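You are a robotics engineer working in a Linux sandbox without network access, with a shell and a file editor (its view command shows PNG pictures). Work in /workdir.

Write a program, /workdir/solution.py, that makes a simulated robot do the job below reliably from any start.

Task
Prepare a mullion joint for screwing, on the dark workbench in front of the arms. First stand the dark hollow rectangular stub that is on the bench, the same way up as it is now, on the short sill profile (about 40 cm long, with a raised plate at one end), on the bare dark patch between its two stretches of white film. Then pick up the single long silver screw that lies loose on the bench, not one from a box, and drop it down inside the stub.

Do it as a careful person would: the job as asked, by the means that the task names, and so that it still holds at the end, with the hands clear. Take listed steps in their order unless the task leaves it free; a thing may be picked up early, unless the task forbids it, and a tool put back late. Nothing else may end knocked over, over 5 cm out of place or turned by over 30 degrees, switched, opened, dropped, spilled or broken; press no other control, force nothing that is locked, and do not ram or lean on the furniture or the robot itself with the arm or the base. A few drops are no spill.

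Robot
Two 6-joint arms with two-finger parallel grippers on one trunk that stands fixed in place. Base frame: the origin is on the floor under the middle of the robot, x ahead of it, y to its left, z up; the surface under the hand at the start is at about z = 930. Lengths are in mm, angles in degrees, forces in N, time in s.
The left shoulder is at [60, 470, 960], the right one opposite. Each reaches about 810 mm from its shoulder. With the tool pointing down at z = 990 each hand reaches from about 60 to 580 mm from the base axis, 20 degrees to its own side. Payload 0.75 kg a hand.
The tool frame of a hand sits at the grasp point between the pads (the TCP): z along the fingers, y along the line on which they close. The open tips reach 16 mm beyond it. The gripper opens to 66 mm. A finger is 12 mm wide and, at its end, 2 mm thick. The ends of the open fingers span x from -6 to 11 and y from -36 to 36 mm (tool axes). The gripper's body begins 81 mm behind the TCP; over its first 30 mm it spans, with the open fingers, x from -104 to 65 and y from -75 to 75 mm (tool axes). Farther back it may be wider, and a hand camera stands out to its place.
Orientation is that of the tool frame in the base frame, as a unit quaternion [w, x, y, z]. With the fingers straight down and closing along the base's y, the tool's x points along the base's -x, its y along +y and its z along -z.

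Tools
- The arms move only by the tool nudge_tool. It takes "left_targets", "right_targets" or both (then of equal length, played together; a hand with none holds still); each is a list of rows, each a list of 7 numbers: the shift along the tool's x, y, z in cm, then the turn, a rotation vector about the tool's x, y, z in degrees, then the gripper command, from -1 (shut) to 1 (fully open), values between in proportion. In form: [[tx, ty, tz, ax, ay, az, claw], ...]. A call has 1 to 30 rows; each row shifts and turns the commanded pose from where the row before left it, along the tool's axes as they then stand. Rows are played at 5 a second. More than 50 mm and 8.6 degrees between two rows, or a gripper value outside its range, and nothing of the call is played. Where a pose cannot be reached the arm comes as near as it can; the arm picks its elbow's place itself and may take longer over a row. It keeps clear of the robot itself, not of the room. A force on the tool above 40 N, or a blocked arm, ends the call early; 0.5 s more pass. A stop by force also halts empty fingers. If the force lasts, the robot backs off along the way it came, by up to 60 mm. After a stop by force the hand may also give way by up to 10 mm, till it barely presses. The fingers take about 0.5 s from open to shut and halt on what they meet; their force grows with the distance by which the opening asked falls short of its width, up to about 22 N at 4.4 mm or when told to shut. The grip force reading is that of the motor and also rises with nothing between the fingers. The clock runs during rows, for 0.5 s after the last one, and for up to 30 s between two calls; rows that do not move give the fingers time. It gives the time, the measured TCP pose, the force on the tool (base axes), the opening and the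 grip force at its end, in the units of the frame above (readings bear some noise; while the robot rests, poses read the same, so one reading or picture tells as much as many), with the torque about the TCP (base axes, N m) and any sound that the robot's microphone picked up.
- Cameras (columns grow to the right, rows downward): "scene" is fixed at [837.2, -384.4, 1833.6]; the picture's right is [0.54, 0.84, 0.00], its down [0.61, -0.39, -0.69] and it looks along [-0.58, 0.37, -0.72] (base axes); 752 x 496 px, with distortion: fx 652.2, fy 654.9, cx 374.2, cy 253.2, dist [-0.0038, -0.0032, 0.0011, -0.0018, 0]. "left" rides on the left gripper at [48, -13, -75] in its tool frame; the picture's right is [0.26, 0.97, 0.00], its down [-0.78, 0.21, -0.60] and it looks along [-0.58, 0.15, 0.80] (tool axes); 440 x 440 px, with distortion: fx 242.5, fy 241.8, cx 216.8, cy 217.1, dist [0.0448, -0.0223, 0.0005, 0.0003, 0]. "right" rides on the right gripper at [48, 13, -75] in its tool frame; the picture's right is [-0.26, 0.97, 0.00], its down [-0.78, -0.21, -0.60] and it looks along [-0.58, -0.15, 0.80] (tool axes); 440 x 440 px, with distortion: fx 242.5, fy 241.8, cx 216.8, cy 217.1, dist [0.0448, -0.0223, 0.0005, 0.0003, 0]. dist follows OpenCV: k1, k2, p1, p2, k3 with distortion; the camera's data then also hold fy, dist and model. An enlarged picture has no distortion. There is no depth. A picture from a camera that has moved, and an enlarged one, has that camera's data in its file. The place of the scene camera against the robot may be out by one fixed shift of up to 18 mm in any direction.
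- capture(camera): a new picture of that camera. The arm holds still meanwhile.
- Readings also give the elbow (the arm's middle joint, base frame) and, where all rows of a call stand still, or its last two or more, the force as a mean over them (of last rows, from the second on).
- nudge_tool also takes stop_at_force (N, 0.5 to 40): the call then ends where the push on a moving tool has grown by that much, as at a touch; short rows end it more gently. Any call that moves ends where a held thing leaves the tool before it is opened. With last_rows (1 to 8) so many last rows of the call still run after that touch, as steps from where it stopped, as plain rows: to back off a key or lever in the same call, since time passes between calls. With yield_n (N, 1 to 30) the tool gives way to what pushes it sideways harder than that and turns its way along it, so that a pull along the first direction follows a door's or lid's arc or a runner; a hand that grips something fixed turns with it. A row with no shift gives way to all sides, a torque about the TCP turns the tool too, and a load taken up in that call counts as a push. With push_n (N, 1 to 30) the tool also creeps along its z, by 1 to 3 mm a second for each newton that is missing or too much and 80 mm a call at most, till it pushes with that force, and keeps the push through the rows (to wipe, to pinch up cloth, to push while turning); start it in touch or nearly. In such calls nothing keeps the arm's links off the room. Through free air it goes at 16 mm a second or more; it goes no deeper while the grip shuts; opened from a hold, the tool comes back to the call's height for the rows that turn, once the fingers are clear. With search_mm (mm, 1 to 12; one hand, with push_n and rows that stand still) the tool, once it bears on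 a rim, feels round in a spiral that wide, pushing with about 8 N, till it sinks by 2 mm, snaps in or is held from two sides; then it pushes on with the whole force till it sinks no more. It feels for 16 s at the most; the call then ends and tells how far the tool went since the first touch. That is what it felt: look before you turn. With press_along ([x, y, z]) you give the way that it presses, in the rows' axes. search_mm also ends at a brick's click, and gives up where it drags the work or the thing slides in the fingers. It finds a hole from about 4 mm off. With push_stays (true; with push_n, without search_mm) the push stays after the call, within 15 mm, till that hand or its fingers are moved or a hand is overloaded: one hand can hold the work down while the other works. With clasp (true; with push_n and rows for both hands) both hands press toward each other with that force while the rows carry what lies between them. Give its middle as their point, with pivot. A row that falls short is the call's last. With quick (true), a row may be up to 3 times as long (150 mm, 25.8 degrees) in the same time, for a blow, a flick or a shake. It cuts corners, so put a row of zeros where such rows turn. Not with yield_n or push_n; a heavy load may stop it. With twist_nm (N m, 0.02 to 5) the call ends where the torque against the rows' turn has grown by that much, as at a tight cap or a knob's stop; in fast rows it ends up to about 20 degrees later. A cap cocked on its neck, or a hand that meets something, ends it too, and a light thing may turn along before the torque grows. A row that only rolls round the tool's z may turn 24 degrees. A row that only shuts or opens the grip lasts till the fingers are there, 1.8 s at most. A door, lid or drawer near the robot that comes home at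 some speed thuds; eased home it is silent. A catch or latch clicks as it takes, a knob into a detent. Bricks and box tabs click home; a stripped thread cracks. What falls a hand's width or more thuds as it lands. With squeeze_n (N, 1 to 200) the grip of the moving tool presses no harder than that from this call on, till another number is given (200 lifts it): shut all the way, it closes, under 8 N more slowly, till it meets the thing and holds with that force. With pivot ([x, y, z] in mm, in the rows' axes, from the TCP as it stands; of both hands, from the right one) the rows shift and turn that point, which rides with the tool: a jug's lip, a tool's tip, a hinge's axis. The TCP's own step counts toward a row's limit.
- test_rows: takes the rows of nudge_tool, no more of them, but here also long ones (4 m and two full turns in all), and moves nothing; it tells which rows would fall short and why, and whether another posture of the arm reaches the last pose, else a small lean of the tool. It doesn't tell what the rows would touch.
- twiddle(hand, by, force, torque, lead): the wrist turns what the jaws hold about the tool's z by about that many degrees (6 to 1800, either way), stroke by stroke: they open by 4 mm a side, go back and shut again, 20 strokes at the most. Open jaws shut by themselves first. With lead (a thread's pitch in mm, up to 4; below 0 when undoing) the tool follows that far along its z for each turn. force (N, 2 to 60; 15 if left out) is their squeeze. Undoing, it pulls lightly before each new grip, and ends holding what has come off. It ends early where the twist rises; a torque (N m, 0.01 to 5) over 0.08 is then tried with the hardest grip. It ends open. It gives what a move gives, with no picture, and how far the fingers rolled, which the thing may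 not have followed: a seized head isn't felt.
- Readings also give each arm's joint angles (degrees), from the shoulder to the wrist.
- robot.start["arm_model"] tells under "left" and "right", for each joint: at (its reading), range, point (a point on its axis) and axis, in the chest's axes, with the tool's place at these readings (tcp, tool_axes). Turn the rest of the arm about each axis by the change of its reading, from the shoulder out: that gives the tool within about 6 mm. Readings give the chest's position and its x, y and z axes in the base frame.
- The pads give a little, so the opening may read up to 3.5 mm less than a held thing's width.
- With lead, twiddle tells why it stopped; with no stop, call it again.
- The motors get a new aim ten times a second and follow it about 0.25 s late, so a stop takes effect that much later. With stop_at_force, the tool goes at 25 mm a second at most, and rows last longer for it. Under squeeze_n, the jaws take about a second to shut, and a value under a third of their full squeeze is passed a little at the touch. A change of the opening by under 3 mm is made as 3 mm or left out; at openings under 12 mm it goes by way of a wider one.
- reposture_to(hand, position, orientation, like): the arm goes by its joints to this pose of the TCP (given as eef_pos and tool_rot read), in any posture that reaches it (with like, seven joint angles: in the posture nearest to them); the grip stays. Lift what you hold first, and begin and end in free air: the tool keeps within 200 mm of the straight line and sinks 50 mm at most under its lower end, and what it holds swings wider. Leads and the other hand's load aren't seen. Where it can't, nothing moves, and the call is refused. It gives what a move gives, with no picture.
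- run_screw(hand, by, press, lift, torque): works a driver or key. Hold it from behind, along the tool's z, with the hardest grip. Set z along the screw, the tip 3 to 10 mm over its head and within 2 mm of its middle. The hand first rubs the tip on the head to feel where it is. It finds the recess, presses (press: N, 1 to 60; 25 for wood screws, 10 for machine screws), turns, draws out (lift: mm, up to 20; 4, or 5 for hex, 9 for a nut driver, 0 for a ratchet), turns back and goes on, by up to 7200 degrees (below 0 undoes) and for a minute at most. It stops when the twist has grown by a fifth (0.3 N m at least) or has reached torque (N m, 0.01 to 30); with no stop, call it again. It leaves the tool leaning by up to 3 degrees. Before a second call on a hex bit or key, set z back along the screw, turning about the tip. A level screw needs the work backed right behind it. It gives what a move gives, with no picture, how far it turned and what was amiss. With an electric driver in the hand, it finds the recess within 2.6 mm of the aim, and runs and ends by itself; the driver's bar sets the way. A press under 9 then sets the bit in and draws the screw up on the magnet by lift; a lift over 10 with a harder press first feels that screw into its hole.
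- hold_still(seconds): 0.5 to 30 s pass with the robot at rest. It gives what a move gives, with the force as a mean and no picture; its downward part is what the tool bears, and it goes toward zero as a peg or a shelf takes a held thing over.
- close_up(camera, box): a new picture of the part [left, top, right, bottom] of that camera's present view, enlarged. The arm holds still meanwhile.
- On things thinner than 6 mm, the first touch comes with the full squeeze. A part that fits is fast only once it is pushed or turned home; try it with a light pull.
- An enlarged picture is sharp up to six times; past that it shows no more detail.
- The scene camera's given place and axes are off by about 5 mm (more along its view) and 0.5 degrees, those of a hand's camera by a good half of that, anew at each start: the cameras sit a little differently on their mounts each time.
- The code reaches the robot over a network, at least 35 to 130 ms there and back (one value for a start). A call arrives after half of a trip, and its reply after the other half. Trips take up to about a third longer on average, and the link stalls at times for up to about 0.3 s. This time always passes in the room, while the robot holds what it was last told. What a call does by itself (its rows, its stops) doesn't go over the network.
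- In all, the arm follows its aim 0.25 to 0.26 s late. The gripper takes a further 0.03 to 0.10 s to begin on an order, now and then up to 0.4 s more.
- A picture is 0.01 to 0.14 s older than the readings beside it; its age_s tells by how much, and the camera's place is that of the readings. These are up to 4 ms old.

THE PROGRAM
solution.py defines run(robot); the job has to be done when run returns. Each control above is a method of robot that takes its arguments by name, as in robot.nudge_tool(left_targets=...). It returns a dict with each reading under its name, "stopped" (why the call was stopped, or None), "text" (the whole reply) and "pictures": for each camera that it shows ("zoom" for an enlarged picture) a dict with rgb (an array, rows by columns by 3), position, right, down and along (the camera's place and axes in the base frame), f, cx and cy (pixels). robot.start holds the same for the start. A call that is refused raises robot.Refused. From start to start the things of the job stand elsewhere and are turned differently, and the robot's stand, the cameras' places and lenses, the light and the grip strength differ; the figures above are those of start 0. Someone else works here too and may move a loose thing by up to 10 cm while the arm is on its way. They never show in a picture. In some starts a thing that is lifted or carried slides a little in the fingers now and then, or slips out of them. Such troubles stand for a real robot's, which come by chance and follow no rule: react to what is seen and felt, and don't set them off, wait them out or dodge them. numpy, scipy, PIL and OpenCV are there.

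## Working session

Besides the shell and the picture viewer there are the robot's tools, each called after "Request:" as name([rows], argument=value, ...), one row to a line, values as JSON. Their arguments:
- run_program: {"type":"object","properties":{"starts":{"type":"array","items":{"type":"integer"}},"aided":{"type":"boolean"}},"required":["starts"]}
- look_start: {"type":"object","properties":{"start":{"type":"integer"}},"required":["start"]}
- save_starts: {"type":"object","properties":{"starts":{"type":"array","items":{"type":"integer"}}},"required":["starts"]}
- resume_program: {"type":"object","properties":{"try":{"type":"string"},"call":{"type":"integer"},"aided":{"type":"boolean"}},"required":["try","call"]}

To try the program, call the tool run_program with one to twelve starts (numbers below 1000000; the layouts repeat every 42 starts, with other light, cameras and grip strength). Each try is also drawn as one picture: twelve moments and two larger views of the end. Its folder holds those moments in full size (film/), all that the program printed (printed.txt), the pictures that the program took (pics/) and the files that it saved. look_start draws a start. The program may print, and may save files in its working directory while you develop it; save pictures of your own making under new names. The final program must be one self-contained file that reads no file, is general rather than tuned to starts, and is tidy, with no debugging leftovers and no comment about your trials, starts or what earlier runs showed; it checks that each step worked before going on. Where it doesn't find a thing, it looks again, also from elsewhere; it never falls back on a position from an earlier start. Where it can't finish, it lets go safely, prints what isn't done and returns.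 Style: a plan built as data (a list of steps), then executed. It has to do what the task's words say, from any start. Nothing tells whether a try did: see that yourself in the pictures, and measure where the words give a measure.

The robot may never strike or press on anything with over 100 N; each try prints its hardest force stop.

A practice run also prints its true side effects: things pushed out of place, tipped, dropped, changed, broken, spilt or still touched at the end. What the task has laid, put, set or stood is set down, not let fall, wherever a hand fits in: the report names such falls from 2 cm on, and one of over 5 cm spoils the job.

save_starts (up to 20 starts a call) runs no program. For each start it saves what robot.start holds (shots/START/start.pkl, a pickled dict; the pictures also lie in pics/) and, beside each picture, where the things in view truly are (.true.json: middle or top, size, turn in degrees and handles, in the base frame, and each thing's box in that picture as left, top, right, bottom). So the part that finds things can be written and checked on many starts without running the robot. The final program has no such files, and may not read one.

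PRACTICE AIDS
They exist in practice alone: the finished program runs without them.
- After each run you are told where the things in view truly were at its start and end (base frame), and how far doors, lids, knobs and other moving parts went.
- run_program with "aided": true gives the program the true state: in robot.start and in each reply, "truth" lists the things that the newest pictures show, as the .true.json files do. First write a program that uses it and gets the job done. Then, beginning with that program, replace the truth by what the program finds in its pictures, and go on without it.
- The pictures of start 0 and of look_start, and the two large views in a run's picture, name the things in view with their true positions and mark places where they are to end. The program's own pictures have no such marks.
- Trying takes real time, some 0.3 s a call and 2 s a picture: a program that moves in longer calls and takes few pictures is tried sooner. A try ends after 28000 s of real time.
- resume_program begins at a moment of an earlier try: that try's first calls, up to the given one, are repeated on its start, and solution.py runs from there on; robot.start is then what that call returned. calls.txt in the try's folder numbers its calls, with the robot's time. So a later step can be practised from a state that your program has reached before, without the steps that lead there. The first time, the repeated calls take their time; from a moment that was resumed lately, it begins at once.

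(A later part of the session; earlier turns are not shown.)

```bash
cd /workdir; ls; ls src runs; wc -l src/*.py; cat src/a_base.py src/b_view.py
```

```text
cat.py
dev.py
fing.pkl
fing.py
fing2.py
fing3.pkl
fing3.py
head.py
lib.py
mont.py
obs.pkl
pics
runs
shots
solution.py
src
start0
t1.py
t2.py
t3.py
t4.py
t5.py
t6.py
t7.py
tab.py
v
runs:
004_start0
005_start0
006_start4
007_start14
007_start27
007_start29
007_start35
007_start6
008_start29
009_start29

src:
a_base.py
b_view.py
c_find.py
d_kin.py
   40 src/a_base.py
  121 src/b_view.py
  126 src/c_find.py
   55 src/d_kin.py
  342 total
import cv2
import numpy as np
from scipy.spatial.transform import Rotation

# ---------------------------------------------------------------- geometry


def pose(position=(0, 0, 0), rotation=np.eye(3)):
    matrix = np.eye(4)
    matrix[:3, :3], matrix[:3, 3] = rotation, position
    return matrix


def turn(vector):
    """Rotation matrix of a rotation vector in degrees."""
    return cv2.Rodrigues(np.radians(np.asarray(vector, float)))[0]


def turn_of(rotation):
    return np.degrees(Rotation.from_matrix(rotation).as_rotvec())


def flat_pose(x, y, z, yaw):
    return pose((x, y, z), turn((0, 0, yaw)))


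def yaw_of(matrix):
    return np.degrees(np.arctan2(matrix[1, 0], matrix[0, 0]))


def wrap(angle, period=360):
    return (angle + period / 2) % period - period / 2


def apply(matrix, points):
    return np.asarray(points, float) @ matrix[:3, :3].T + matrix[:3, 3]


inverse = np.linalg.inv
length = np.linalg.norm

# ---------------------------------------------------------------- pictures


def camera_pose(picture):
    axes = np.array([picture["right"], picture["down"], picture["along"]], float).T
    return pose(picture["position"], Rotation.from_matrix(axes).as_matrix())


def lookup(image, uv):
    """Bilinear samples of an image at an array of pixels; 0 outside it."""
    grid = np.clip(uv, -9999, 9999).astype(np.float32)
    if grid.ndim == 2:
        return lookup(image, grid[None])[0]
    return cv2.remap(image, grid[..., 0], grid[..., 1], cv2.INTER_LINEAR)


class View:
    """An undistorted picture, where it was taken from, and which pixels are usable."""

    def __init__(self, picture, where=None):
        self.focal = np.array([picture["f"], picture.get("fy", picture["f"])], float)
        self.centre = np.array([picture["cx"], picture["cy"]], float)
        self.pose = camera_pose(picture) if where is None else where
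        self.rgb = np.ascontiguousarray(picture["rgb"], np.float32)
        self.clear = np.ones(self.rgb.shape[:2], np.float32)
        if picture.get("dist") is not None:
            lens = np.diag([*self.focal, 1.0])
            lens[:2, 2] = self.centre
            maps = cv2.initUndistortRectifyMap(lens, np.array(picture["dist"], float), None, lens,
                                               self.rgb.shape[1::-1], cv2.CV_32FC1)
            self.rgb = cv2.remap(self.rgb, *maps, cv2.INTER_CUBIC, borderMode=cv2.BORDER_REPLICATE)
            self.clear = cv2.remap(self.clear, *maps, cv2.INTER_NEAREST)
        self.gray = cv2.GaussianBlur(self.rgb.mean(axis=2), (0, 0), 0.6)

    def project(self, points):
        local = (np.asarray(points, float) - self.pose[:3, 3]) @ self.pose[:3, :3]
        return local[..., :2] / np.maximum(local[..., 2:], 1e-3) * self.focal + self.centre

    def sees(self, points):
        return lookup(self.clear, self.project(points)) > 0.99

    def hide(self, points, margin=4):
        """Marks the outline of a convex thing as unusable."""
        hull = cv2.convexHull(np.clip(self.project(points), -9999, 9999).astype(np.int32))
        cv2.fillConvexPoly(self.clear, hull, 0)
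        cv2.polylines(self.clear, [hull], True, 0, 2 * margin + 1)

    def from_above(self, box, z, step, image=None):
        """The level plane at z inside box (x0, y0, x1, y1): columns along x, rows along y."""
        x, y = np.meshgrid(np.arange(box[0], box[2], step), np.arange(box[1], box[3], step))
        uv = self.project(np.stack([x, y, np.full(x.shape, z)], axis=-1))
        return lookup(self.gray if image is None else image, uv), lookup(self.clear, uv) > 0.99


class Outline:
    """Points along a thing's straight edges.

    A line is (start, end, across, width). With a width it is a bright stripe; with none
    it is a step that gets brighter in the direction `across`.
    """

    def __init__(self, lines, spacing):
        rows = []
        for number, (start, end, across, width) in enumerate(lines):
            start, end = np.array(start, float), np.array(end, float)
            count = max(2, round(length(end - start) / spacing))
            for share in (np.arange(count) + 0.5) / count:
                rows.append([*(start + share * (end - start)),
                             *((end - start) / length(end - start)), *across, width, number])
        rows = np.array(rows)
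        self.points, self.along, self.across = rows[:, 0:3], rows[:, 3:6], rows[:, 6:9]
        self.width, self.line = rows[:, 9], rows[:, 10].astype(int)

    def measure(self, view, where, reach):
        """Per point: pixel, image normal, distance to the edge found, and its contrast."""
        uv = view.project(apply(where, self.points))
        along = view.project(apply(where, self.points + 0.5 * self.along)) - uv
        across = 2 * (view.project(apply(where, self.points + 0.5 * self.across)) - uv)
        normal = along[:, ::-1] * (1, -1) / (length(along, axis=1, keepdims=True) + 1e-9)
        scale = np.sum(across * normal, axis=1)
        normal *= np.where(scale < 0, -1, 1)[:, None]
        half = np.where(self.width > 0, np.maximum(np.abs(scale) * self.width / 2, 1.1), 0)[:, None]
        offsets = np.arange(-reach, reach + 0.01, 0.25)

        def profile(image, shift):
            return lookup(image, uv[:, None] + (offsets + shift)[..., None] * normal[:, None])

        rise = np.maximum(profile(view.gray, 1 - half) - profile(view.gray, -1 - half), 0)
        fall = np.maximum(profile(view.gray, half - 1) - profile(view.gray, half + 1), 0)
        response = np.where(half > 0, np.sqrt(rise * fall), rise)
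        usable = np.minimum(profile(view.clear, -1 - half), profile(view.clear, half + 1)) > 0.99
        best = np.argmax(response * usable * (1 - 0.5 * (offsets / reach) ** 2), axis=1)
        contrast = np.where(usable[:, len(offsets) // 2], response[np.arange(len(uv)), best], np.nan)
        return uv, normal, offsets[best], contrast

    def fit(self, view, place, spread, reaches, start=None):
        """Adjusts the numbers of place(numbers) -> pose, with priors `spread`, to the picture."""
        spread = np.asarray(spread, float)
        numbers = np.zeros(len(spread)) if start is None else np.array(start, float)
        for reach in reaches:
            uv, normal, offset, contrast = self.measure(view, place(numbers), reach)
            contrast = np.nan_to_num(contrast)
            if np.count_nonzero(contrast) < 12:
                break
            weight = np.minimum(contrast / np.median(contrast[contrast > 0]), 1) ** 2
            moved = [view.project(apply(place(numbers + 0.01 * unit), self.points))
                     for unit in np.eye(len(spread))]
            slope = np.sum((np.array(moved) - uv) * normal, axis=2).T / 0.01
            change = np.zeros(len(spread))
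            for scale in (reach, 0.5 * reach, 0.25 * reach):
                trust = weight / (1 + ((offset - slope @ change) / scale) ** 2) ** 2 / (0.1 + scale ** 2)
                change = np.linalg.solve((slope.T * trust) @ slope + np.diag(spread ** -2),
                                         (slope.T * trust) @ offset - numbers / spread ** 2)
            numbers = numbers + change
        return numbers

    def agreement(self, view, where, least_contrast):
        """Per point: whether it is in view, and whether its edge lies where it should."""
        _, _, offset, contrast = self.measure(view, where, 3)
        return ~np.isnan(contrast), (np.abs(offset) <= 1) & (np.nan_to_num(contrast) > least_contrast)
```

```bash
cd /workdir; cat src/c_find.py src/d_kin.py; cat dev.py head.py lib.py cat.py
```

```text
# ---------------------------------------------------------------- the things of the job

BENCH = 930.0
SILL_TOP = BENCH + 45
STUB_SIZE = np.array([116.0, 53.0, 50.0])
PATCH_HALF = (59.5, 48.0)


def stripe(x0, y0, x1, y1, width):
    return (x0, y0, 0), (x1, y1, 0), (0, 1, 0) if y0 == y1 else (1, 0, 0), width


def step_edge(x0, y0, x1, y1, brighter):
    return (x0, y0, 0), (x1, y1, 0), (*brighter, 0), 0


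# The stub's bright cut face; x runs along it from the middle.
RIM_LINES = [stripe(-51, -10, -51, 10, 2.3), stripe(47.2, -9, 47.2, 9, 2.3),
             stripe(56.6, -26, 56.6, 26, 2.8)] + [
    line for s in (1, -1) for line in (
        stripe(-57, 25.3 * s, 49, 25.3 * s, 2.3), stripe(-57, 15 * s, -57, 23 * s, 2.0),
        stripe(-51, 18 * s, -51, 23 * s, 2.3), stripe(47.2, 18 * s, 47.2, 23 * s, 2.3))]
RIM = Outline(RIM_LINES, 2.0)

# The two stretches of film; x runs from the middle of the bare patch toward the plate.
FILM_SPANS = ((-321.0, -PATCH_HALF[0]), (PATCH_HALF[0], 97.0))
FILM = Outline(
    [step_edge(x, -46, x, 46, (side, 0)) for x, side in
     ((FILM_SPANS[0][0], 1), (-PATCH_HALF[0], -1), (PATCH_HALF[0], 1))]
    + [step_edge(x0 + 2, PATCH_HALF[1] * s, x1 - 2, PATCH_HALF[1] * s, (0, -s))
       for x0, x1 in FILM_SPANS for s in (1, -1)], 4.0)


def blur(image, sigma):
    return cv2.GaussianBlur(image, (0, 0), sigma)


def turned(template, yaw):
    """A square template, drawn along x, as it lies at that yaw in a view from above."""
    middle = (template.shape[0] - 1) / 2
    return cv2.warpAffine(template, cv2.getRotationMatrix2D((middle, middle), -yaw, 1), template.shape)


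def peaks(score, yaw, box, step, count, apart):
    """The highest places of a score map, as (x, y, yaw, score)."""
    score, found = score.copy(), []
    for _ in range(count):
        row, column = np.unravel_index(np.argmax(score), score.shape)
        if score[row, column] <= 0:
            break
        found.append((box[0] + column * step, box[1] + row * step, yaw[row, column], score[row, column]))
        cv2.circle(score, (int(column), int(row)), int(apart / step), 0, -1)
    return found


def best_turns(feature, template, yaws):
    scores = np.array([cv2.filter2D(feature, -1, turned(template, yaw), borderType=cv2.BORDER_CONSTANT)
                       for yaw in yaws])
    return scores.max(axis=0), np.asarray(yaws)[scores.argmax(axis=0)]


def stub_guesses(view, box, z):
    step = 2.0
    thin = cv2.morphologyEx(view.gray, cv2.MORPH_TOPHAT, np.ones((2 * int(
        1.5 + 4 * view.focal[0] / max(view.pose[2, 3] - z, 60)) + 1,) * 2, np.uint8))
    fine, clear = view.from_above(box, z, step / 2, np.clip(thin / 70, 0, 1))
    feature = cv2.resize(fine * clear, None, fx=0.5, fy=0.5, interpolation=cv2.INTER_AREA)
    template = np.zeros((81, 81), np.float32)
    for x, y, _ in np.vstack([RIM.points, -RIM.points]):
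        template[round(40 + y / step), round(40 + x / step)] = 1
    score, yaw = best_turns(feature, blur(template, 1.2) - blur(template, 4), range(0, 180, 6))
    return [(x, y, angle + flip) for x, y, angle, _ in peaks(score, yaw, box, step, 4, 20)
            for flip in (0, 180)]


def sill_guesses(view, box, z):
    step = 6.0
    fine, clear = view.from_above(box, z, step / 2)
    if not clear.any():
        return []
    usual = np.median(fine[clear]) + 1
    feature = cv2.resize(np.clip(fine / usual - 1, 0, 0.7) * clear - 0.3 * clear, None,
                         fx=0.5, fy=0.5, interpolation=cv2.INTER_AREA).astype(np.float32)
    x, y = np.meshgrid(*[(np.arange(121) - 60) * step] * 2)
    within = np.abs(y) < PATCH_HALF[1]
    template = -0.6 * ((np.abs(y) < PATCH_HALF[1] + 30) & (x > -350) & (x < 125))
    template[within & (np.abs(x) < PATCH_HALF[0])] = -1.5
    for (x0, x1), weight in zip(FILM_SPANS, (1, 2.5)):
        template[within & (x > x0) & (x < x1)] = weight
    score, yaw = best_turns(feature, template.astype(np.float32), range(0, 360, 5))
    return [guess[:3] for guess in peaks(score, yaw, box, step, 3, 25)]


class Sighting:
    """A thing's level pose, and the correction of the camera's pose that makes it level."""

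    def __init__(self, where, correction, seen, share):
        self.pose, self.correction, self.seen, self.share = where, correction, seen, share


def sight(view, outline, guesses, z, tilt, height):
    """Fits an outline from each guess; `tilt` and `height` say how unsure the camera is."""
    eye = view.pose[:3, 3]

    def skew(numbers):
        return pose(eye + (0, 0, numbers[5]), turn((*numbers[3:5], 0))) @ pose(-eye)

    best, most = None, 0
    for x, y, yaw in guesses:
        def level(numbers):
            return flat_pose(x + numbers[0], y + numbers[1], z, yaw + numbers[2])

        def place(numbers):
            return skew(numbers) @ level(numbers)

        pixel = view.focal[0] / length(eye - (x, y, z))
        for first in (14, 6):
            reaches = [max(2.0, first * pixel * 0.75 ** k) for k in range(9)] + [2, 2]
            numbers = outline.fit(view, place, (40, 40, 8, tilt, tilt, height), reaches)
            seen, agrees = outline.agreement(view, place(numbers), 12)
            worth = 2 * agrees.sum() - 0.5 * seen.sum()
            if worth > most:
                best = Sighting(level(numbers), inverse(skew(numbers)), seen, agrees.sum() / seen.sum())
                most = worth
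    return best

# ---------------------------------------------------------------- the hand and its reach

DOWN = np.diag([-1.0, 1.0, -1.0])
TIP = 16.0

# The dark outline of the open fingers, as a hand's camera sees it.
FINGER_EDGES = Outline([line for s in (1, -1) for line in (
    ((5.5, 33.8 * s, 16.5), (-2.0, 33.8 * s, 16.5), (0, -s, 1), 0),
    ((-3.0, 33.8 * s, 16.5), (-16.3, 37.4 * s, -21.4), (-1, -0.5 * s, 0), 0),
    ((7.0, 35.7 * s, 16.5), (12.5, 48.4 * s, -11.4), (1, 0, 0.3), 0))], 1.5)


def facing(yaw, lean=0.0, roll=0.0):
    """Tool axes: fingers down, then rolled sideways and leant toward the heading `yaw`."""
    return turn((0, 0, yaw)) @ turn((0, -lean, 0)) @ turn((roll, 0, 0)) @ DOWN


def angles_of(rotation):
    return Rotation.from_matrix(rotation @ DOWN).as_euler("ZYX", degrees=True) * (1, -1, 1)


def finger_points(opening, side):
    """Corners of one finger in the tool frame, from its tip to its slide."""
    sections = ((TIP + 1, -4, 8, 3), (-10, -13, 16, 14), (-32, -21, 24, 21), (-50, -27, 31, 24),
                (-72, -22, 22, 24))
    return np.array([(x, side * (opening / 2 + y), z)
                     for z, x0, x1, thick in sections for x in (x0, x1) for y in (0, thick)], float)


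class Linkage:
    """The arm as a shoulder, an elbow and a wrist whose three axes meet."""

    def __init__(self, model, chest):
        points = np.array(model["point"], float)
        self.shoulder = points[1] + chest
        self.upper, self.fore = length(points[3] - points[1]), length(points[5] - points[3])
        self.hand = length(np.array(model["tcp"]) - points[5])

    def heading(self, point):
        return np.degrees(np.arctan2(point[1] - self.shoulder[1], point[0] - self.shoulder[0]))

    def posture(self, tool):
        """Spare reach in mm, and the forearm's roll, the wrist's bend and its roll in degrees."""
        wrist = tool[:3, 3] - self.hand * tool[:3, 2] - self.shoulder
        span, out = length(wrist), length(wrist[:2])
        inside = (self.fore ** 2 + span ** 2 - self.upper ** 2) / (2 * self.fore * span)
        rise = np.arctan2(wrist[2], out) - np.arccos(np.clip(inside, -1, 1))
        side = np.array([-wrist[1], wrist[0], 0]) / out
        forearm = np.array([*(wrist[:2] / out * np.cos(rise)), np.sin(rise)])
        hinge = np.cross(forearm, tool[:3, 2])
        joints = (np.arctan2(np.cross(side, hinge) @ forearm, side @ hinge),
                  np.arctan2(length(hinge), forearm @ tool[:3, 2]),
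                  np.arctan2(np.cross(hinge, tool[:3, 1]) @ tool[:3, 2], hinge @ tool[:3, 1]))
        return (self.upper + self.fore - span, *np.degrees(joints))
import glob
exec(''.join(open(f).read() for f in sorted(glob.glob('src/[a-d]_*.py'))))
import pickle,json,time
np.set_printoptions(suppress=True,precision=1,linewidth=200)
def quat2R(q): return Rotation.from_quat([q[1],q[2],q[3],q[0]]).as_matrix()
def reading(r,h): return pose(r[h+'_eef_pos'],quat2R(r[h+'_tool_rot']))
def fk(m,q,chest=(0,0,960)):
    T=np.eye(4); fr=[]
    for p,a,q0,qq in zip(m['point'],m['axis'],m['at'],q):
        p=np.array(p); a=np.array(a); fr.append((apply(T,p)+chest,T[:3,:3]@a))
        T=T@pose(p,turn(a*(qq-q0)))@pose(-p)
    return pose(chest)@T@pose(m['tcp'],Rotation.from_matrix(np.array(m['tool_axes']).T).as_matrix()),fr
def ik(m,T,q):
    q=np.array(q,float)
    for i in range(30):
        F,fr=fk(m,q); e=np.r_[T[:3,3]-F[:3,3],turn_of(T[:3,:3]@F[:3,:3].T)]
        J=np.array([np.r_[np.cross(a,F[:3,3]-p)*np.pi/180,a] for p,a in fr]).T
        q+=np.linalg.solve(J.T@J+1e-4*np.eye(7),J.T@e)
    return q,e
def save(f,im): cv2.imwrite(f,np.clip(im,0,255).astype(np.uint8)[...,::-1] if im.ndim==3 else np.clip(im,0,255).astype(np.uint8))
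import numpy as np, pickle, time
from scipy.spatial.transform import Rotation as Rot
LOG=[]
def quat2R(q): return Rot.from_quat([q[1],q[2],q[3],q[0]]).as_matrix()
DOWN=np.diag([-1.,1.,-1.])
def ori(yaw,lean,roll=0): return Rot.from_euler('ZYX',[yaw,-lean,roll],degrees=True).as_matrix()@DOWN
def rows_to(p0,R0,p1,R1,claw,step=40,astep=8):
    rv=Rot.from_matrix(R0.T@R1).as_rotvec()
    n=int(max(1,np.ceil(np.linalg.norm(p1-p0)/step),np.ceil(np.degrees(np.linalg.norm(rv))/astep)))
    rows=[];R=R0
    for i in range(n):
        rows.append(list(R.T@(p1-p0)/n/10)+list(np.degrees(rv)/n)+[claw])
        R=R@Rot.from_rotvec(rv/n).as_matrix()
    return [[float(x) for x in r] for r in rows]
class X:
    def __init__(s,robot):
        s.r=robot; s.cmd={h:(np.array(robot.start[h+'_eef_pos']),quat2R(robot.start[h+'_tool_rot'])) for h in('left','right')}
        s.last=robot.start; LOG.append(('start',robot.start,None))
    def log(s,tag,r,h=None):
        if h:
            s.last=r
            if r['stopped']: print(tag,r['time_s'],r[h+'_eef_pos'],'ang %.1f'%np.degrees(Rot.from_matrix(quat2R(r[h+'_tool_rot']).T@s.cmd[h][1]).magnitude()),r[h+'_ft_force'],r[h+'_joint angles'],r[h+'_opening'],r[h+'_finger_force'],r['stopped'])
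        LOG.append((tag,r,s.last)); r['cmd']=dict(s.cmd); return r
    def go(s,h,p,R,claw=1,step=40,**kw):
        p=np.array(p,float); rows=rows_to(*s.cmd[h],p,R,claw,step)
        s.cmd[h]=(p,R)
        for i in range(0,len(rows),30): r=s.r.nudge_tool(**{h+'_targets':rows[i:i+30]},**kw)
        return s.log('go %s %s'%(h,np.round(p,1)),r,h)
    def cap(s,c,tag=''): return s.log('cap '+c+tag,s.r.capture(camera=c))
    def zoom(s,c,b,tag=''): return s.log('zoom '+c+tag,s.r.close_up(camera=c,box=[int(x) for x in b]))
    def done(s): pickle.dump(LOG,open('log.pkl','wb'))
import pickle,numpy as np,cv2,json
from scipy.spatial.transform import Rotation as Rot
def camRt(p):
    R=np.array([p['right'],p['down'],p['along']],float).T
    u,_,vt=np.linalg.svd(R); return u@vt,np.array(p['position'],float)
def proj(p,X):
    R,t=camRt(p); c=(np.asarray(X,float)-t)@R
    x=c[...,0]/c[...,2]; y=c[...,1]/c[...,2]
    if 'dist' in p:
        k1,k2,p1,p2,k3=p['dist']; r2=x*x+y*y; g=1+k1*r2+k2*r2*r2+k3*r2**3
        x,y=x*g+2*p1*x*y+p2*(r2+2*x*x),y*g+p1*(r2+2*y*y)+2*p2*x*y
    return np.stack([p['f']*x+p['cx'],p.get('fy',p['f'])*y+p['cy']],-1)
def ortho(p,c,yaw,w,h,res,z):
    a=np.radians(yaw); e1=np.array([np.cos(a),np.sin(a),0]); e2=np.array([-np.sin(a),np.cos(a),0])
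    u=np.arange(-w/2,w/2+1e-6,res); v=np.arange(h/2,-h/2-1e-6,-res)
    X=np.array([c[0],c[1],z])+u[None,:,None]*e1+v[:,None,None]*e2
    uv=proj(p,X).astype(np.float32)
    return cv2.remap(p['rgb'],uv[...,0],uv[...,1],cv2.INTER_CUBIC)
def grid(im,res,step=10):
    im=im.copy(); h,w=im.shape[:2]; cx=(w-1)/2; cy=(h-1)/2
    for k in range(-40,41):
        x=int(round(cx+k*step/res)); y=int(round(cy+k*step/res))
        if 0<=x<w: im[:8,x]=(255,255,0); im[-8:,x]=(255,255,0); (k%2==0) and cv2.putText(im,str(k*step),(x-10,20),0,0.35,(255,255,0),1)
        if 0<=y<h: im[y,:8]=(255,255,0); im[y,-8:]=(255,255,0); (k%2==0) and cv2.putText(im,str(-k*step),(10,y+4),0,0.35,(255,255,0),1)
    return im
def save(f,im): cv2.imwrite(f,im[...,::-1])
def quat2R(q): return Rot.from_quat([q[1],q[2],q[3],q[0]]).as_matrix()
def plane(p,o,e1,e2,w,h,res):
    u=np.arange(-w/2,w/2+1e-6,res); v=np.arange(h/2,-h/2-1e-6,-res)
    X=np.array(o)+u[None,:,None]*e1+v[:,None,None]*e2
    uv=proj(p,X).astype(np.float32)
    return cv2.remap(p['rgb'],uv[...,0],uv[...,1],cv2.INTER_CUBIC)
def gam(im,g=0.55): return (255*(im/255.)**g).astype(np.uint8)
import sys,cv2,numpy as np
out=sys.argv[1]; n=int(sys.argv[2]); H=int(sys.argv[3])
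ims=[cv2.imread(f) for f in sys.argv[4:]]
ims=[cv2.resize(i,(int(i.shape[1]*H/i.shape[0]),H),interpolation=cv2.INTER_AREA if i.shape[0]>H else cv2.INTER_CUBIC) for i in ims]
rows=[np.hstack(ims[i:i+n]) for i in range(0,len(ims),n)]
W=max(r.shape[1] for r in rows)
cv2.imwrite(out,np.vstack([np.pad(r,((0,0),(0,W-r.shape[1]),(0,0))) for r in rows]))
```

```bash
cd /workdir; cat tab.py; python tab.py; cat t1.py; cat t5.py; cat shots/4/*scene*.true.json 2>/dev/null | head -60; ls shots/4 shots/4/*
```

```text
import json,pickle,numpy as np
for s in range(60):
    t=json.load(open(f'shots/{s}/pics/000_scene.true.json'))['things']
    d=pickle.load(open(f'shots/{s}/start.pkl','rb'))
    g={x['name']:x for x in t}
    def f(n):
        if n not in g: return '-'
        x=g[n]; return f"{x.get('centre',x.get('top'))} y{x['yaw']}"
    print(s,'stub',f('grey mullion stub'),'| screw',f('long screw'),'| top',f('sill profile top'),'| L',np.round(d['left_eef_pos']),'R',np.round(d['right_eef_pos']),np.round(d['pictures']['scene']['position']), d['pictures']['left']['f'], d['pictures']['scene']['f'])
0 stub [367.0, 192.0, 955.0] y106.0 | screw [442.0, 63.0, 934.0] y-80.0 | top [550.0, 240.0, 975.0] y180.0 | L [ 277.  314. 1168.] R [ 300. -470. 1158.] [ 837. -384. 1834.] 242.5 652.2
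1 stub [392.0, 305.0, 955.0] y10.0 | screw [414.0, 65.0, 934.0] y79.0 | top [550.0, 240.0, 975.0] y180.0 | L [ 296.  374. 1168.] R [ 300. -470. 1158.] [1274.   28. 1960.] 242.5 664.4
2 stub [306.0, 92.0, 955.0] y-41.0 | screw [394.0, -137.0, 934.0] y20.0 | top [550.0, 40.0, 975.0] y180.0 | L [ 262.  125. 1166.] R [ 266. -118. 1167.] [ 658. -587. 1479.] 242.5 656.6
3 stub [406.0, 83.0, 955.0] y70.0 | screw [490.0, 0.0, 934.0] y25.0 | top [600.0, 190.0, 975.0] y180.0 | L [ 256.  139. 1167.] R [ 300. -470. 1158.] [ 480. -789. 1692.] 242.5 650.4
4 stub [352.0, -36.0, 955.0] y-42.0 | screw [432.0, -136.0, 934.0] y-57.0 | top [550.0, 40.0, 975.0] y180.0 | L [ 269.  109. 1166.] R [ 302. -185. 1189.] [ 841.   34. 1694.] 242.5 514.4
5 stub [398.0, 214.0, 955.0] y-130.0 | screw [446.0, 49.0, 934.0] y-24.0 | top [550.0, 240.0, 975.0] y180.0 | L [ 309.  282. 1167.] R [ 300. -470. 1158.] [  86. -740. 1658.] 242.5 581.7
6 stub [409.0, 99.0, 955.0] y-29.0 | screw [413.0, -20.0, 934.0] y82.0 | top [550.0, 190.0, 975.0] y180.0 | L [ 289.  206. 1168.] R [ 300. -470. 1158.] [1014. -156. 1738.] 242.5 664.4
7 stub [288.0, 188.0, 955.0] y-72.0 | screw [408.0, -62.0, 934.0] y-4.0 | top [550.0, 140.0, 975.0] y180.0 | L [ 298.  294. 1168.] R [ 300. -470. 1158.] [ 116. -658. 1736.] 242.5 509.0
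8 stub [309.0, 185.0, 955.0] y16.0 | screw [439.0, 89.0, 934.0] y116.0 | top [550.0, 290.0, 975.0] y180.0 | L [ 295.  298. 1168.] R [ 300. -470. 1158.] [ 868.   99. 1888.] 242.5 550.4
9 stub [310.0, 32.0, 955.0] y174.0 | screw [404.0, -132.0, 934.0] y-40.0 | top [550.0, 40.0, 975.0] y180.0 | L [ 264.  122. 1166.] R [ 261. -127. 1167.] [ 872. -391. 1514.] 242.5 664.4
10 stub [458.0, 123.0, 955.0] y-125.0 | screw [515.0, -60.0, 934.0] y-116.0 | top [650.0, 140.0, 975.0] y180.0 | L [ 256.  137. 1166.] R [ 300. -470. 1158.] [ 331. -705. 1768.] 242.5 664.4
11 stub [384.0, 69.0, 955.0] y-171.0 | screw [503.0, -210.0, 934.0] y84.0 | top [600.0, -10.0, 975.0] y180.0 | L [ 272.  101. 1166.] R [ 266. -118. 1166.] [ 648. -444. 1726.] 242.5 569.1
12 stub [315.0, 138.0, 955.0] y6.0 | screw [410.0, 13.0, 934.0] y55.0 | top [550.0, 190.0, 975.0] y180.0 | L [ 284.  213. 1167.] R [ 300. -470. 1158.] [ 895.  471. 1546.] 242.5 544.0
13 stub [356.0, 58.0, 955.0] y97.0 | screw [430.0, 58.0, 934.0] y-17.0 | top [550.0, 240.0, 975.0] y180.0 | L [ 278.  221. 1168.] R [ 301. -470. 1158.] [ 892. -651. 1593.] 242.5 664.4
14 stub [331.0, -11.0, 955.0] y-109.0 | screw [480.0, -97.0, 934.0] y106.0 | top [600.0, 90.0, 975.0] y180.0 | L [ 274.   95. 1166.] R [ 267. -114. 1166.] [ 594.  538. 1662.] 242.5 623.8
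15 stub [474.0, 124.0, 955.0] y163.0 | screw [509.0, -62.0, 934.0] y88.0 | top [650.0, 140.0, 975.0] y180.0 | L [ 288.  208. 1168.] R [ 301. -470. 1158.] [ 981.  -96. 1823.] 242.5 610.5
16 stub [387.0, 315.0, 955.0] y-162.0 | screw [453.0, 48.0, 934.0] y119.0 | top [550.0, 240.0, 975.0] y180.0 | L [ 289.  375. 1168.] R [ 300. -470. 1158.] [1017. -296. 1672.] 242.5 604.5
17 stub [366.0, 138.0, 955.0] y132.0 | screw [446.0, 28.0, 934.0] y104.0 | top [550.0, 240.0, 975.0] y180.0 | L [ 313.  279. 1167.] R [ 301. -470. 1158.] [ 730.  332. 1848.] 242.5 483.7
18 stub [398.0, 120.0, 955.0] y163.0 | screw [491.0, -96.0, 934.0] y40.0 | top [600.0, 90.0, 975.0] y180.0 | L [ 299.  191. 1167.] R [ 300. -470. 1159.] [1019.  -48. 1694.] 242.5 581.0
19 stub [379.0, 24.0, 955.0] y-116.0 | screw [464.0, -181.0, 934.0] y-63.0 | top [600.0, -10.0, 975.0] y180.0 | L [ 272.  101. 1166.] R [ 256. -136. 1167.] [ 289. -560. 1669.] 242.5 664.4
20 stub [421.0, 157.0, 955.0] y-111.0 | screw [486.0, -105.0, 934.0] y-80.0 | top [600.0, 90.0, 975.0] y180.0 | L [ 292.  201. 1167.] R [ 300. -471. 1158.] [ 696.  429. 1674.] 242.5 507.3
21 stub [305.0, 109.0, 955.0] y-105.0 | screw [439.0, 44.0, 934.0] y180.0 | top [550.0, 240.0, 975.0] y180.0 | L [ 276.  222. 1167.] R [ 300. -470. 1158.] [ 395. -687. 1822.] 242.5 664.4
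22 stub [285.0, 89.0, 955.0] y-71.0 | screw [428.0, -60.0, 934.0] y-40.0 | top [550.0, 140.0, 975.0] y180.0 | L [ 309.  173. 1167.] R [ 300. -470. 1158.] [ 808. -501. 1778.] 242.5 664.4
23 stub [438.0, 307.0, 955.0] y97.0 | screw [446.0, 67.0, 934.0] y32.0 | top [550.0, 240.0, 975.0] y180.0 | L [ 291.  301. 1168.] R [ 301. -470. 1158.] [ 661. -729. 1622.] 242.5 664.4
24 stub [348.0, 143.0, 955.0] y54.0 | screw [398.0, 47.0, 934.0] y40.0 | top [550.0, 240.0, 975.0] y180.0 | L [ 299.  294. 1191.] R [ 300. -470. 1159.] [ 762.  499. 1703.] 242.5 496.8
25 stub [320.0, 158.0, 955.0] y170.0 | screw [456.0, -68.0, 934.0] y94.0 | top [550.0, 140.0, 975.0] y180.0 | L [ 292.  202. 1167.] R [ 300. -470. 1159.] [ 914. -137. 1796.] 242.5 599.6
26 stub [422.0, 218.0, 955.0] y140.0 | screw [462.0, 31.0, 934.0] y127.0 | top [600.0, 240.0, 975.0] y180.0 | L [ 308.  284. 1167.] R [ 300. -470. 1158.] [1372. -146. 1942.] 242.5 664.4
27 stub [335.0, 3.0, 955.0] y-132.0 | screw [445.0, -141.0, 934.0] y33.0 | top [550.0, 40.0, 975.0] y180.0 | L [ 269.  110. 1166.] R [ 268. -110. 1166.] [ 402. -609. 1603.] 242.5 664.4
28 stub [374.0, -91.0, 955.0] y-92.0 | screw [441.0, -166.0, 934.0] y-40.0 | top [550.0, 40.0, 975.0] y180.0 | L [ 301.  470. 1164.] R [ 288. -207. 1167.] [ 189.  660. 1689.] 242.5 664.4
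29 stub [434.0, -45.0, 955.0] y1.0 | screw [536.0, -239.0, 934.0] y84.0 | top [650.0, -60.0, 975.0] y180.0 | L [ 300.  470. 1164.] R [ 298. -191. 1168.] [1145.  198. 1590.] 242.5 634.8
30 stub [354.0, 105.0, 955.0] y-132.0 | screw [461.0, -128.0, 934.0] y-90.0 | top [550.0, 40.0, 975.0] y180.0 | L [ 307.  178. 1167.] R [ 300. -470. 1159.] [ 582.  385. 1701.] 242.5 610.7
31 stub [387.0, 15.0, 955.0] y63.0 | screw [453.0, -96.0, 934.0] y-125.0 | top [600.0, 90.0, 975.0] y180.0 | L [ 266.  116. 1166.] R [ 274.  -95. 1167.] [ 984. -195. 1553.] 242.5 651.0
32 stub [442.0, 60.0, 955.0] y-173.0 | screw [475.0, -86.0, 934.0] y-49.0 | top [600.0, 90.0, 975.0] y180.0 | L [ 266.  117. 1167.] R [ 269. -109. 1166.] [ 843.  111. 1721.] 242.5 524.1
33 stub [487.0, 107.0, 955.0] y94.0 | screw [549.0, -149.0, 934.0] y148.0 | top [650.0, 40.0, 975.0] y180.0 | L [ 266.  119. 1166.] R [ 301. -470. 1158.] [1124. -239. 1594.] 242.5 656.9
34 stub [403.0, -179.0, 955.0] y2.0 | screw [505.0, -240.0, 934.0] y-33.0 | top [650.0, -60.0, 975.0] y180.0 | L [ 301.  470. 1196.] R [ 299. -293. 1200.] [ 761.  461. 1805.] 242.5 664.4
35 stub [439.0, 11.0, 955.0] y40.0 | screw [519.0, -131.0, 934.0] y-81.0 | top [650.0, 40.0, 975.0] y180.0 | L [ 267.  114. 1166.] R [ 274.  -94. 1166.] [ 890.  329. 1624.] 242.5 531.3
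36 stub [420.0, 311.0, 955.0] y101.0 | screw [407.0, 59.0, 934.0] y129.0 | top [550.0, 240.0, 975.0] y180.0 | L [ 305.  389. 1168.] R [ 300. -470. 1159.] [-244.  380. 1542.] 242.5 625.9
37 stub [322.0, 125.0, 955.0] y86.0 | screw [417.0, -62.0, 934.0] y172.0 | top [550.0, 140.0, 975.0] y180.0 | L [ 272.  228. 1167.] R [ 301. -470. 1158.] [1074. -295. 1568.] 242.5 661.4
38 stub [349.0, 84.0, 955.0] y83.0 | screw [457.0, -122.0, 934.0] y76.0 | top [600.0, 90.0, 975.0] y180.0 | L [ 301.  186. 1166.] R [ 274.  -98. 1167.] [ 662. -382. 1717.] 242.5 644.3
39 stub [437.0, 105.0, 955.0] y136.0 | screw [548.0, -171.0, 934.0] y112.0 | top [650.0, 40.0, 975.0] y180.0 | L [ 255.  139. 1167.] R [ 270. -106. 1166.] [ 608. -543. 1638.] 242.5 593.9
40 stub [386.0, 283.0, 955.0] y147.0 | screw [403.0, 60.0, 934.0] y-13.0 | top [550.0, 240.0, 975.0] y180.0 | L [ 353.  458. 1168.] R [ 300. -470. 1159.] [1007.  264. 1708.] 242.5 611.2
41 stub [408.0, 101.0, 955.0] y-77.0 | screw [398.0, -55.0, 934.0] y26.0 | top [550.0, 140.0, 975.0] y180.0 | L [ 293.  200. 1167.] R [ 300. -470. 1158.] [ 807. -622. 1688.] 242.5 664.4
42 stub [367.0, 192.0, 955.0] y106.0 | screw [442.0, 63.0, 934.0] y-80.0 | top [550.0, 240.0, 975.0] y180.0 | L [ 314.  277. 1167.] R [ 300. -470. 1158.] [ 924. -574. 1639.] 242.5 664.4
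43 stub [392.0, 305.0, 955.0] y10.0 | screw [414.0, 65.0, 934.0] y79.0 | top [550.0, 240.0, 975.0] y180.0 | L [ 282.  309. 1169.] R [ 301. -470. 1158.] [1090.  200. 1595.] 242.5 630.9
44 stub [306.0, 92.0, 955.0] y-41.0 | screw [394.0, -137.0, 934.0] y20.0 | top [550.0, 40.0, 975.0] y180.0 | L [ 272.  101. 1166.] R [ 268. -110. 1166.] [ 644. -458. 1642.] 242.5 648.8
45 stub [406.0, 83.0, 955.0] y70.0 | screw [490.0, 0.0, 934.0] y25.0 | top [600.0, 190.0, 975.0] y180.0 | L [ 309.  174. 1167.] R [ 301. -471. 1158.] [ 552. -854. 1588.] 242.5 664.4
46 stub [352.0, -36.0, 955.0] y-42.0 | screw [432.0, -135.0, 934.0] y-57.0 | top [550.0, 40.0, 975.0] y180.0 | L [ 269.  109. 1166.] R [ 254. -140. 1166.] [ 804. -336. 1633.] 242.5 664.4
47 stub [398.0, 214.0, 955.0] y-130.0 | screw [446.0, 49.0, 934.0] y-24.0 | top [550.0, 240.0, 975.0] y180.0 | L [ 288.  304. 1167.] R [ 300. -470. 1158.] [ 527.  493. 1803.] 242.5 605.0
48 stub [409.0, 99.0, 955.0] y-29.0 | screw [413.0, -20.0, 934.0] y82.0 | top [550.0, 190.0, 975.0] y180.0 | L [ 273.  226. 1168.] R [ 301. -470. 1158.] [ 858. -544. 1724.] 242.5 664.4
49 stub [288.0, 188.0, 955.0] y-72.0 | screw [408.0, -62.0, 934.0] y-4.0 | top [550.0, 140.0, 975.0] y180.0 | L [ 303.  289. 1167.] R [ 300. -470. 1159.] [ 851. -638. 1543.] 242.5 664.4
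50 stub [309.0, 185.0, 955.0] y16.0 | screw [439.0, 89.0, 934.0] y116.0 | top [550.0, 290.0, 975.0] y180.0 | L [ 304.  288. 1167.] R [ 301. -470. 1158.] [1089.  514. 2009.] 242.5 664.4
51 stub [310.0, 32.0, 955.0] y174.0 | screw [404.0, -132.0, 934.0] y-40.0 | top [550.0, 40.0, 975.0] y180.0 | L [ 273.   97. 1166.] R [ 260. -130. 1167.] [ 906. -114. 1624.] 242.5 560.8
52 stub [458.0, 123.0, 955.0] y-125.0 | screw [515.0, -60.0, 934.0] y-116.0 | top [650.0, 140.0, 975.0] y180.0 | L [ 302.  186. 1166.] R [ 301. -470. 1158.] [ 242. -680. 1767.] 242.5 664.4
53 stub [384.0, 69.0, 955.0] y-171.0 | screw [503.0, -210.0, 934.0] y84.0 | top [600.0, -10.0, 975.0] y180.0 | L [ 271.  105. 1166.] R [ 260. -129. 1166.] [ 679. -410. 1732.] 242.5 561.9
54 stub [315.0, 138.0, 955.0] y6.0 | screw [410.0, 13.0, 934.0] y55.0 | top [550.0, 190.0, 975.0] y180.0 | L [ 284.  213. 1196.] R [ 300. -470. 1158.] [ 908.  411. 1602.] 242.5 533.2
55 stub [356.0, 58.0, 955.0] y97.0 | screw [430.0, 58.0, 934.0] y-17.0 | top [550.0, 240.0, 975.0] y180.0 | L [ 280.  217. 1168.] R [ 301. -470. 1158.] [ 810. -555. 1758.] 242.5 664.4
56 stub [331.0, -11.0, 955.0] y-109.0 | screw [480.0, -97.0, 934.0] y106.0 | top [600.0, 90.0, 975.0] y180.0 | L [ 268.  111. 1167.] R [ 259. -131. 1167.] [ 290.  642. 1583.] 242.5 664.4
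57 stub [474.0, 124.0, 955.0] y163.0 | screw [509.0, -62.0, 934.0] y88.0 | top [650.0, 140.0, 975.0] y180.0 | L [ 303.  184. 1167.] R [ 301. -470. 1159.] [ 863. -726. 1617.] 242.5 664.4
58 stub [387.0, 315.0, 955.0] y-162.0 | screw [453.0, 48.0, 934.0] y119.0 | top [550.0, 240.0, 975.0] y180.0 | L [ 326.  369. 1168.] R [ 300. -470. 1159.] [ 906.  434. 1635.] 242.5 561.5
59 stub [366.0, 138.0, 955.0] y132.0 | screw [446.0, 28.0, 934.0] y104.0 | top [550.0, 240.0, 975.0] y180.0 | L [ 311.  281. 1167.] R [ 301. -470. 1158.] [ 667. -618. 1793.] 242.5 664.4
exec(''.join(open('src/'+f).read() for f in('a_base.py','b_view.py','c_find.py')))
import pickle,json,time
for s in range(60):
    d=pickle.load(open(f'shots/{s}/start.pkl','rb')); v=View(d['pictures']['scene'])
    g={x['name']:x for x in json.load(open(f'shots/{s}/pics/000_scene.true.json'))['things']}
    t0=time.time(); box=(180,-450,800,550)
    a=sight(v,RIM,stub_guesses(v,box,980),980,0.5,8); t1=time.time()
    b=sight(v,FILM,sill_guesses(v,(250,-500,900,600),975),975,0.5,8); t2=time.time()
    st=g['grey mullion stub']; si=g['sill profile top']['top']
    def f(a,c,yaw):
        if a is None: return 'none'
        p=inverse(a.correction)@a.pose
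        return '%5.0f %5.0f %4.0f yaw %6.1f seen %.2f share %.2f'%(p[0,3]-c[0],p[1,3]-c[1],p[2,3]-a.pose[2,3],wrap(yaw_of(a.pose)-yaw),a.seen.mean(),a.share)
    print(s,f(a,st['centre'],st['yaw']),'|',f(b,np.array(si)+[0,21.5,0],90),'%.1f %.1f'%(t1-t0,t2-t1))
src=open('t4.py').read(); exec(src[:src.index('def resid')])
def resid(d,dl,w,G,kind='stub'):
    out=[]
    for o in d['obs']:
        if o['kind']!=kind: continue
        dq=np.zeros(7); dq[J]=dl; dq[[1,3,4,5]]+=G[4:8]*o['tau'][[1,3,4,5]]
        T=fk(d['m'],o['q']+dq)[0]@inverse(o['F0'])@o['T']@pose(G[:3])@o['mount']
        rel=o['rel'].copy(); rel[:3,3]*=1+G[3]/100
        Tt=o['W']@flat_pose(*w)@rel
        out.append(np.r_[T[:3,3]-Tt[:3,3],3*turn_of(T[:3,:3]@Tt[:3,:3].T)])
    return np.array(out).reshape(-1,6)
def jac(f,x):
    r=f(x); return r,np.array([(f(x+.01*e)-r)/.01 for e in np.eye(len(x))]).T
for name,pg in(('nosag',[5,5,5,3,1e-3,1e-3,1e-3,1e-3]),('sag',[5,5,5,3,1,1,3,3])):
  G=np.zeros(8); X=np.zeros((len(D),10)); pg=np.array(pg)
  for it in range(3):
    n=8+10*len(D); H=np.zeros((n,n)); b=np.zeros(n); H[:8,:8]=np.diag(pg**-2.); b[:8]=G/pg**2; E=[]
    for i,d in enumerate(D):
        r,Jm=jac(lambda x:np.r_[resid(d,x[8:14],x[14:],x[:8]).ravel(),x[8:14]/5,x[14:]/[.4,.4,.2,.3]],np.r_[G,X[i]])
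        ix=np.r_[:8,8+10*i:18+10*i]; H[np.ix_(ix,ix)]+=Jm.T@Jm; b[ix]+=Jm.T@r; E.append(r[:-10].reshape(-1,6))
    dx=-np.linalg.solve(H,b); G+=dx[:8]; X+=dx[8:].reshape(-1,10)
  print(name,'G',G,'rms',np.sqrt((np.vstack(E)**2).mean(0))/[1,1,1,3,3,3]); print(' mean',X.mean(0),'\n std',X.std(0))
for i,d in enumerate(D):
    print(X[i,:6],np.sqrt((E[i]**2).mean(0))/[1,1,1,3,3,3])
    for e in resid(d,X[i,:6],np.zeros(4),G*[1,1,1,0,1,1,1,1],'sill')[:3]: print('      sill',e/[1,1,1,3,3,3])
shots/4/start.pkl

shots/4:
pics
start.pkl

shots/4/pics:
000_left.json
000_left.png
000_left.true.json
000_right.json
000_right.png
000_right.true.json
000_scene.json
000_scene.png
000_scene.true.json
```

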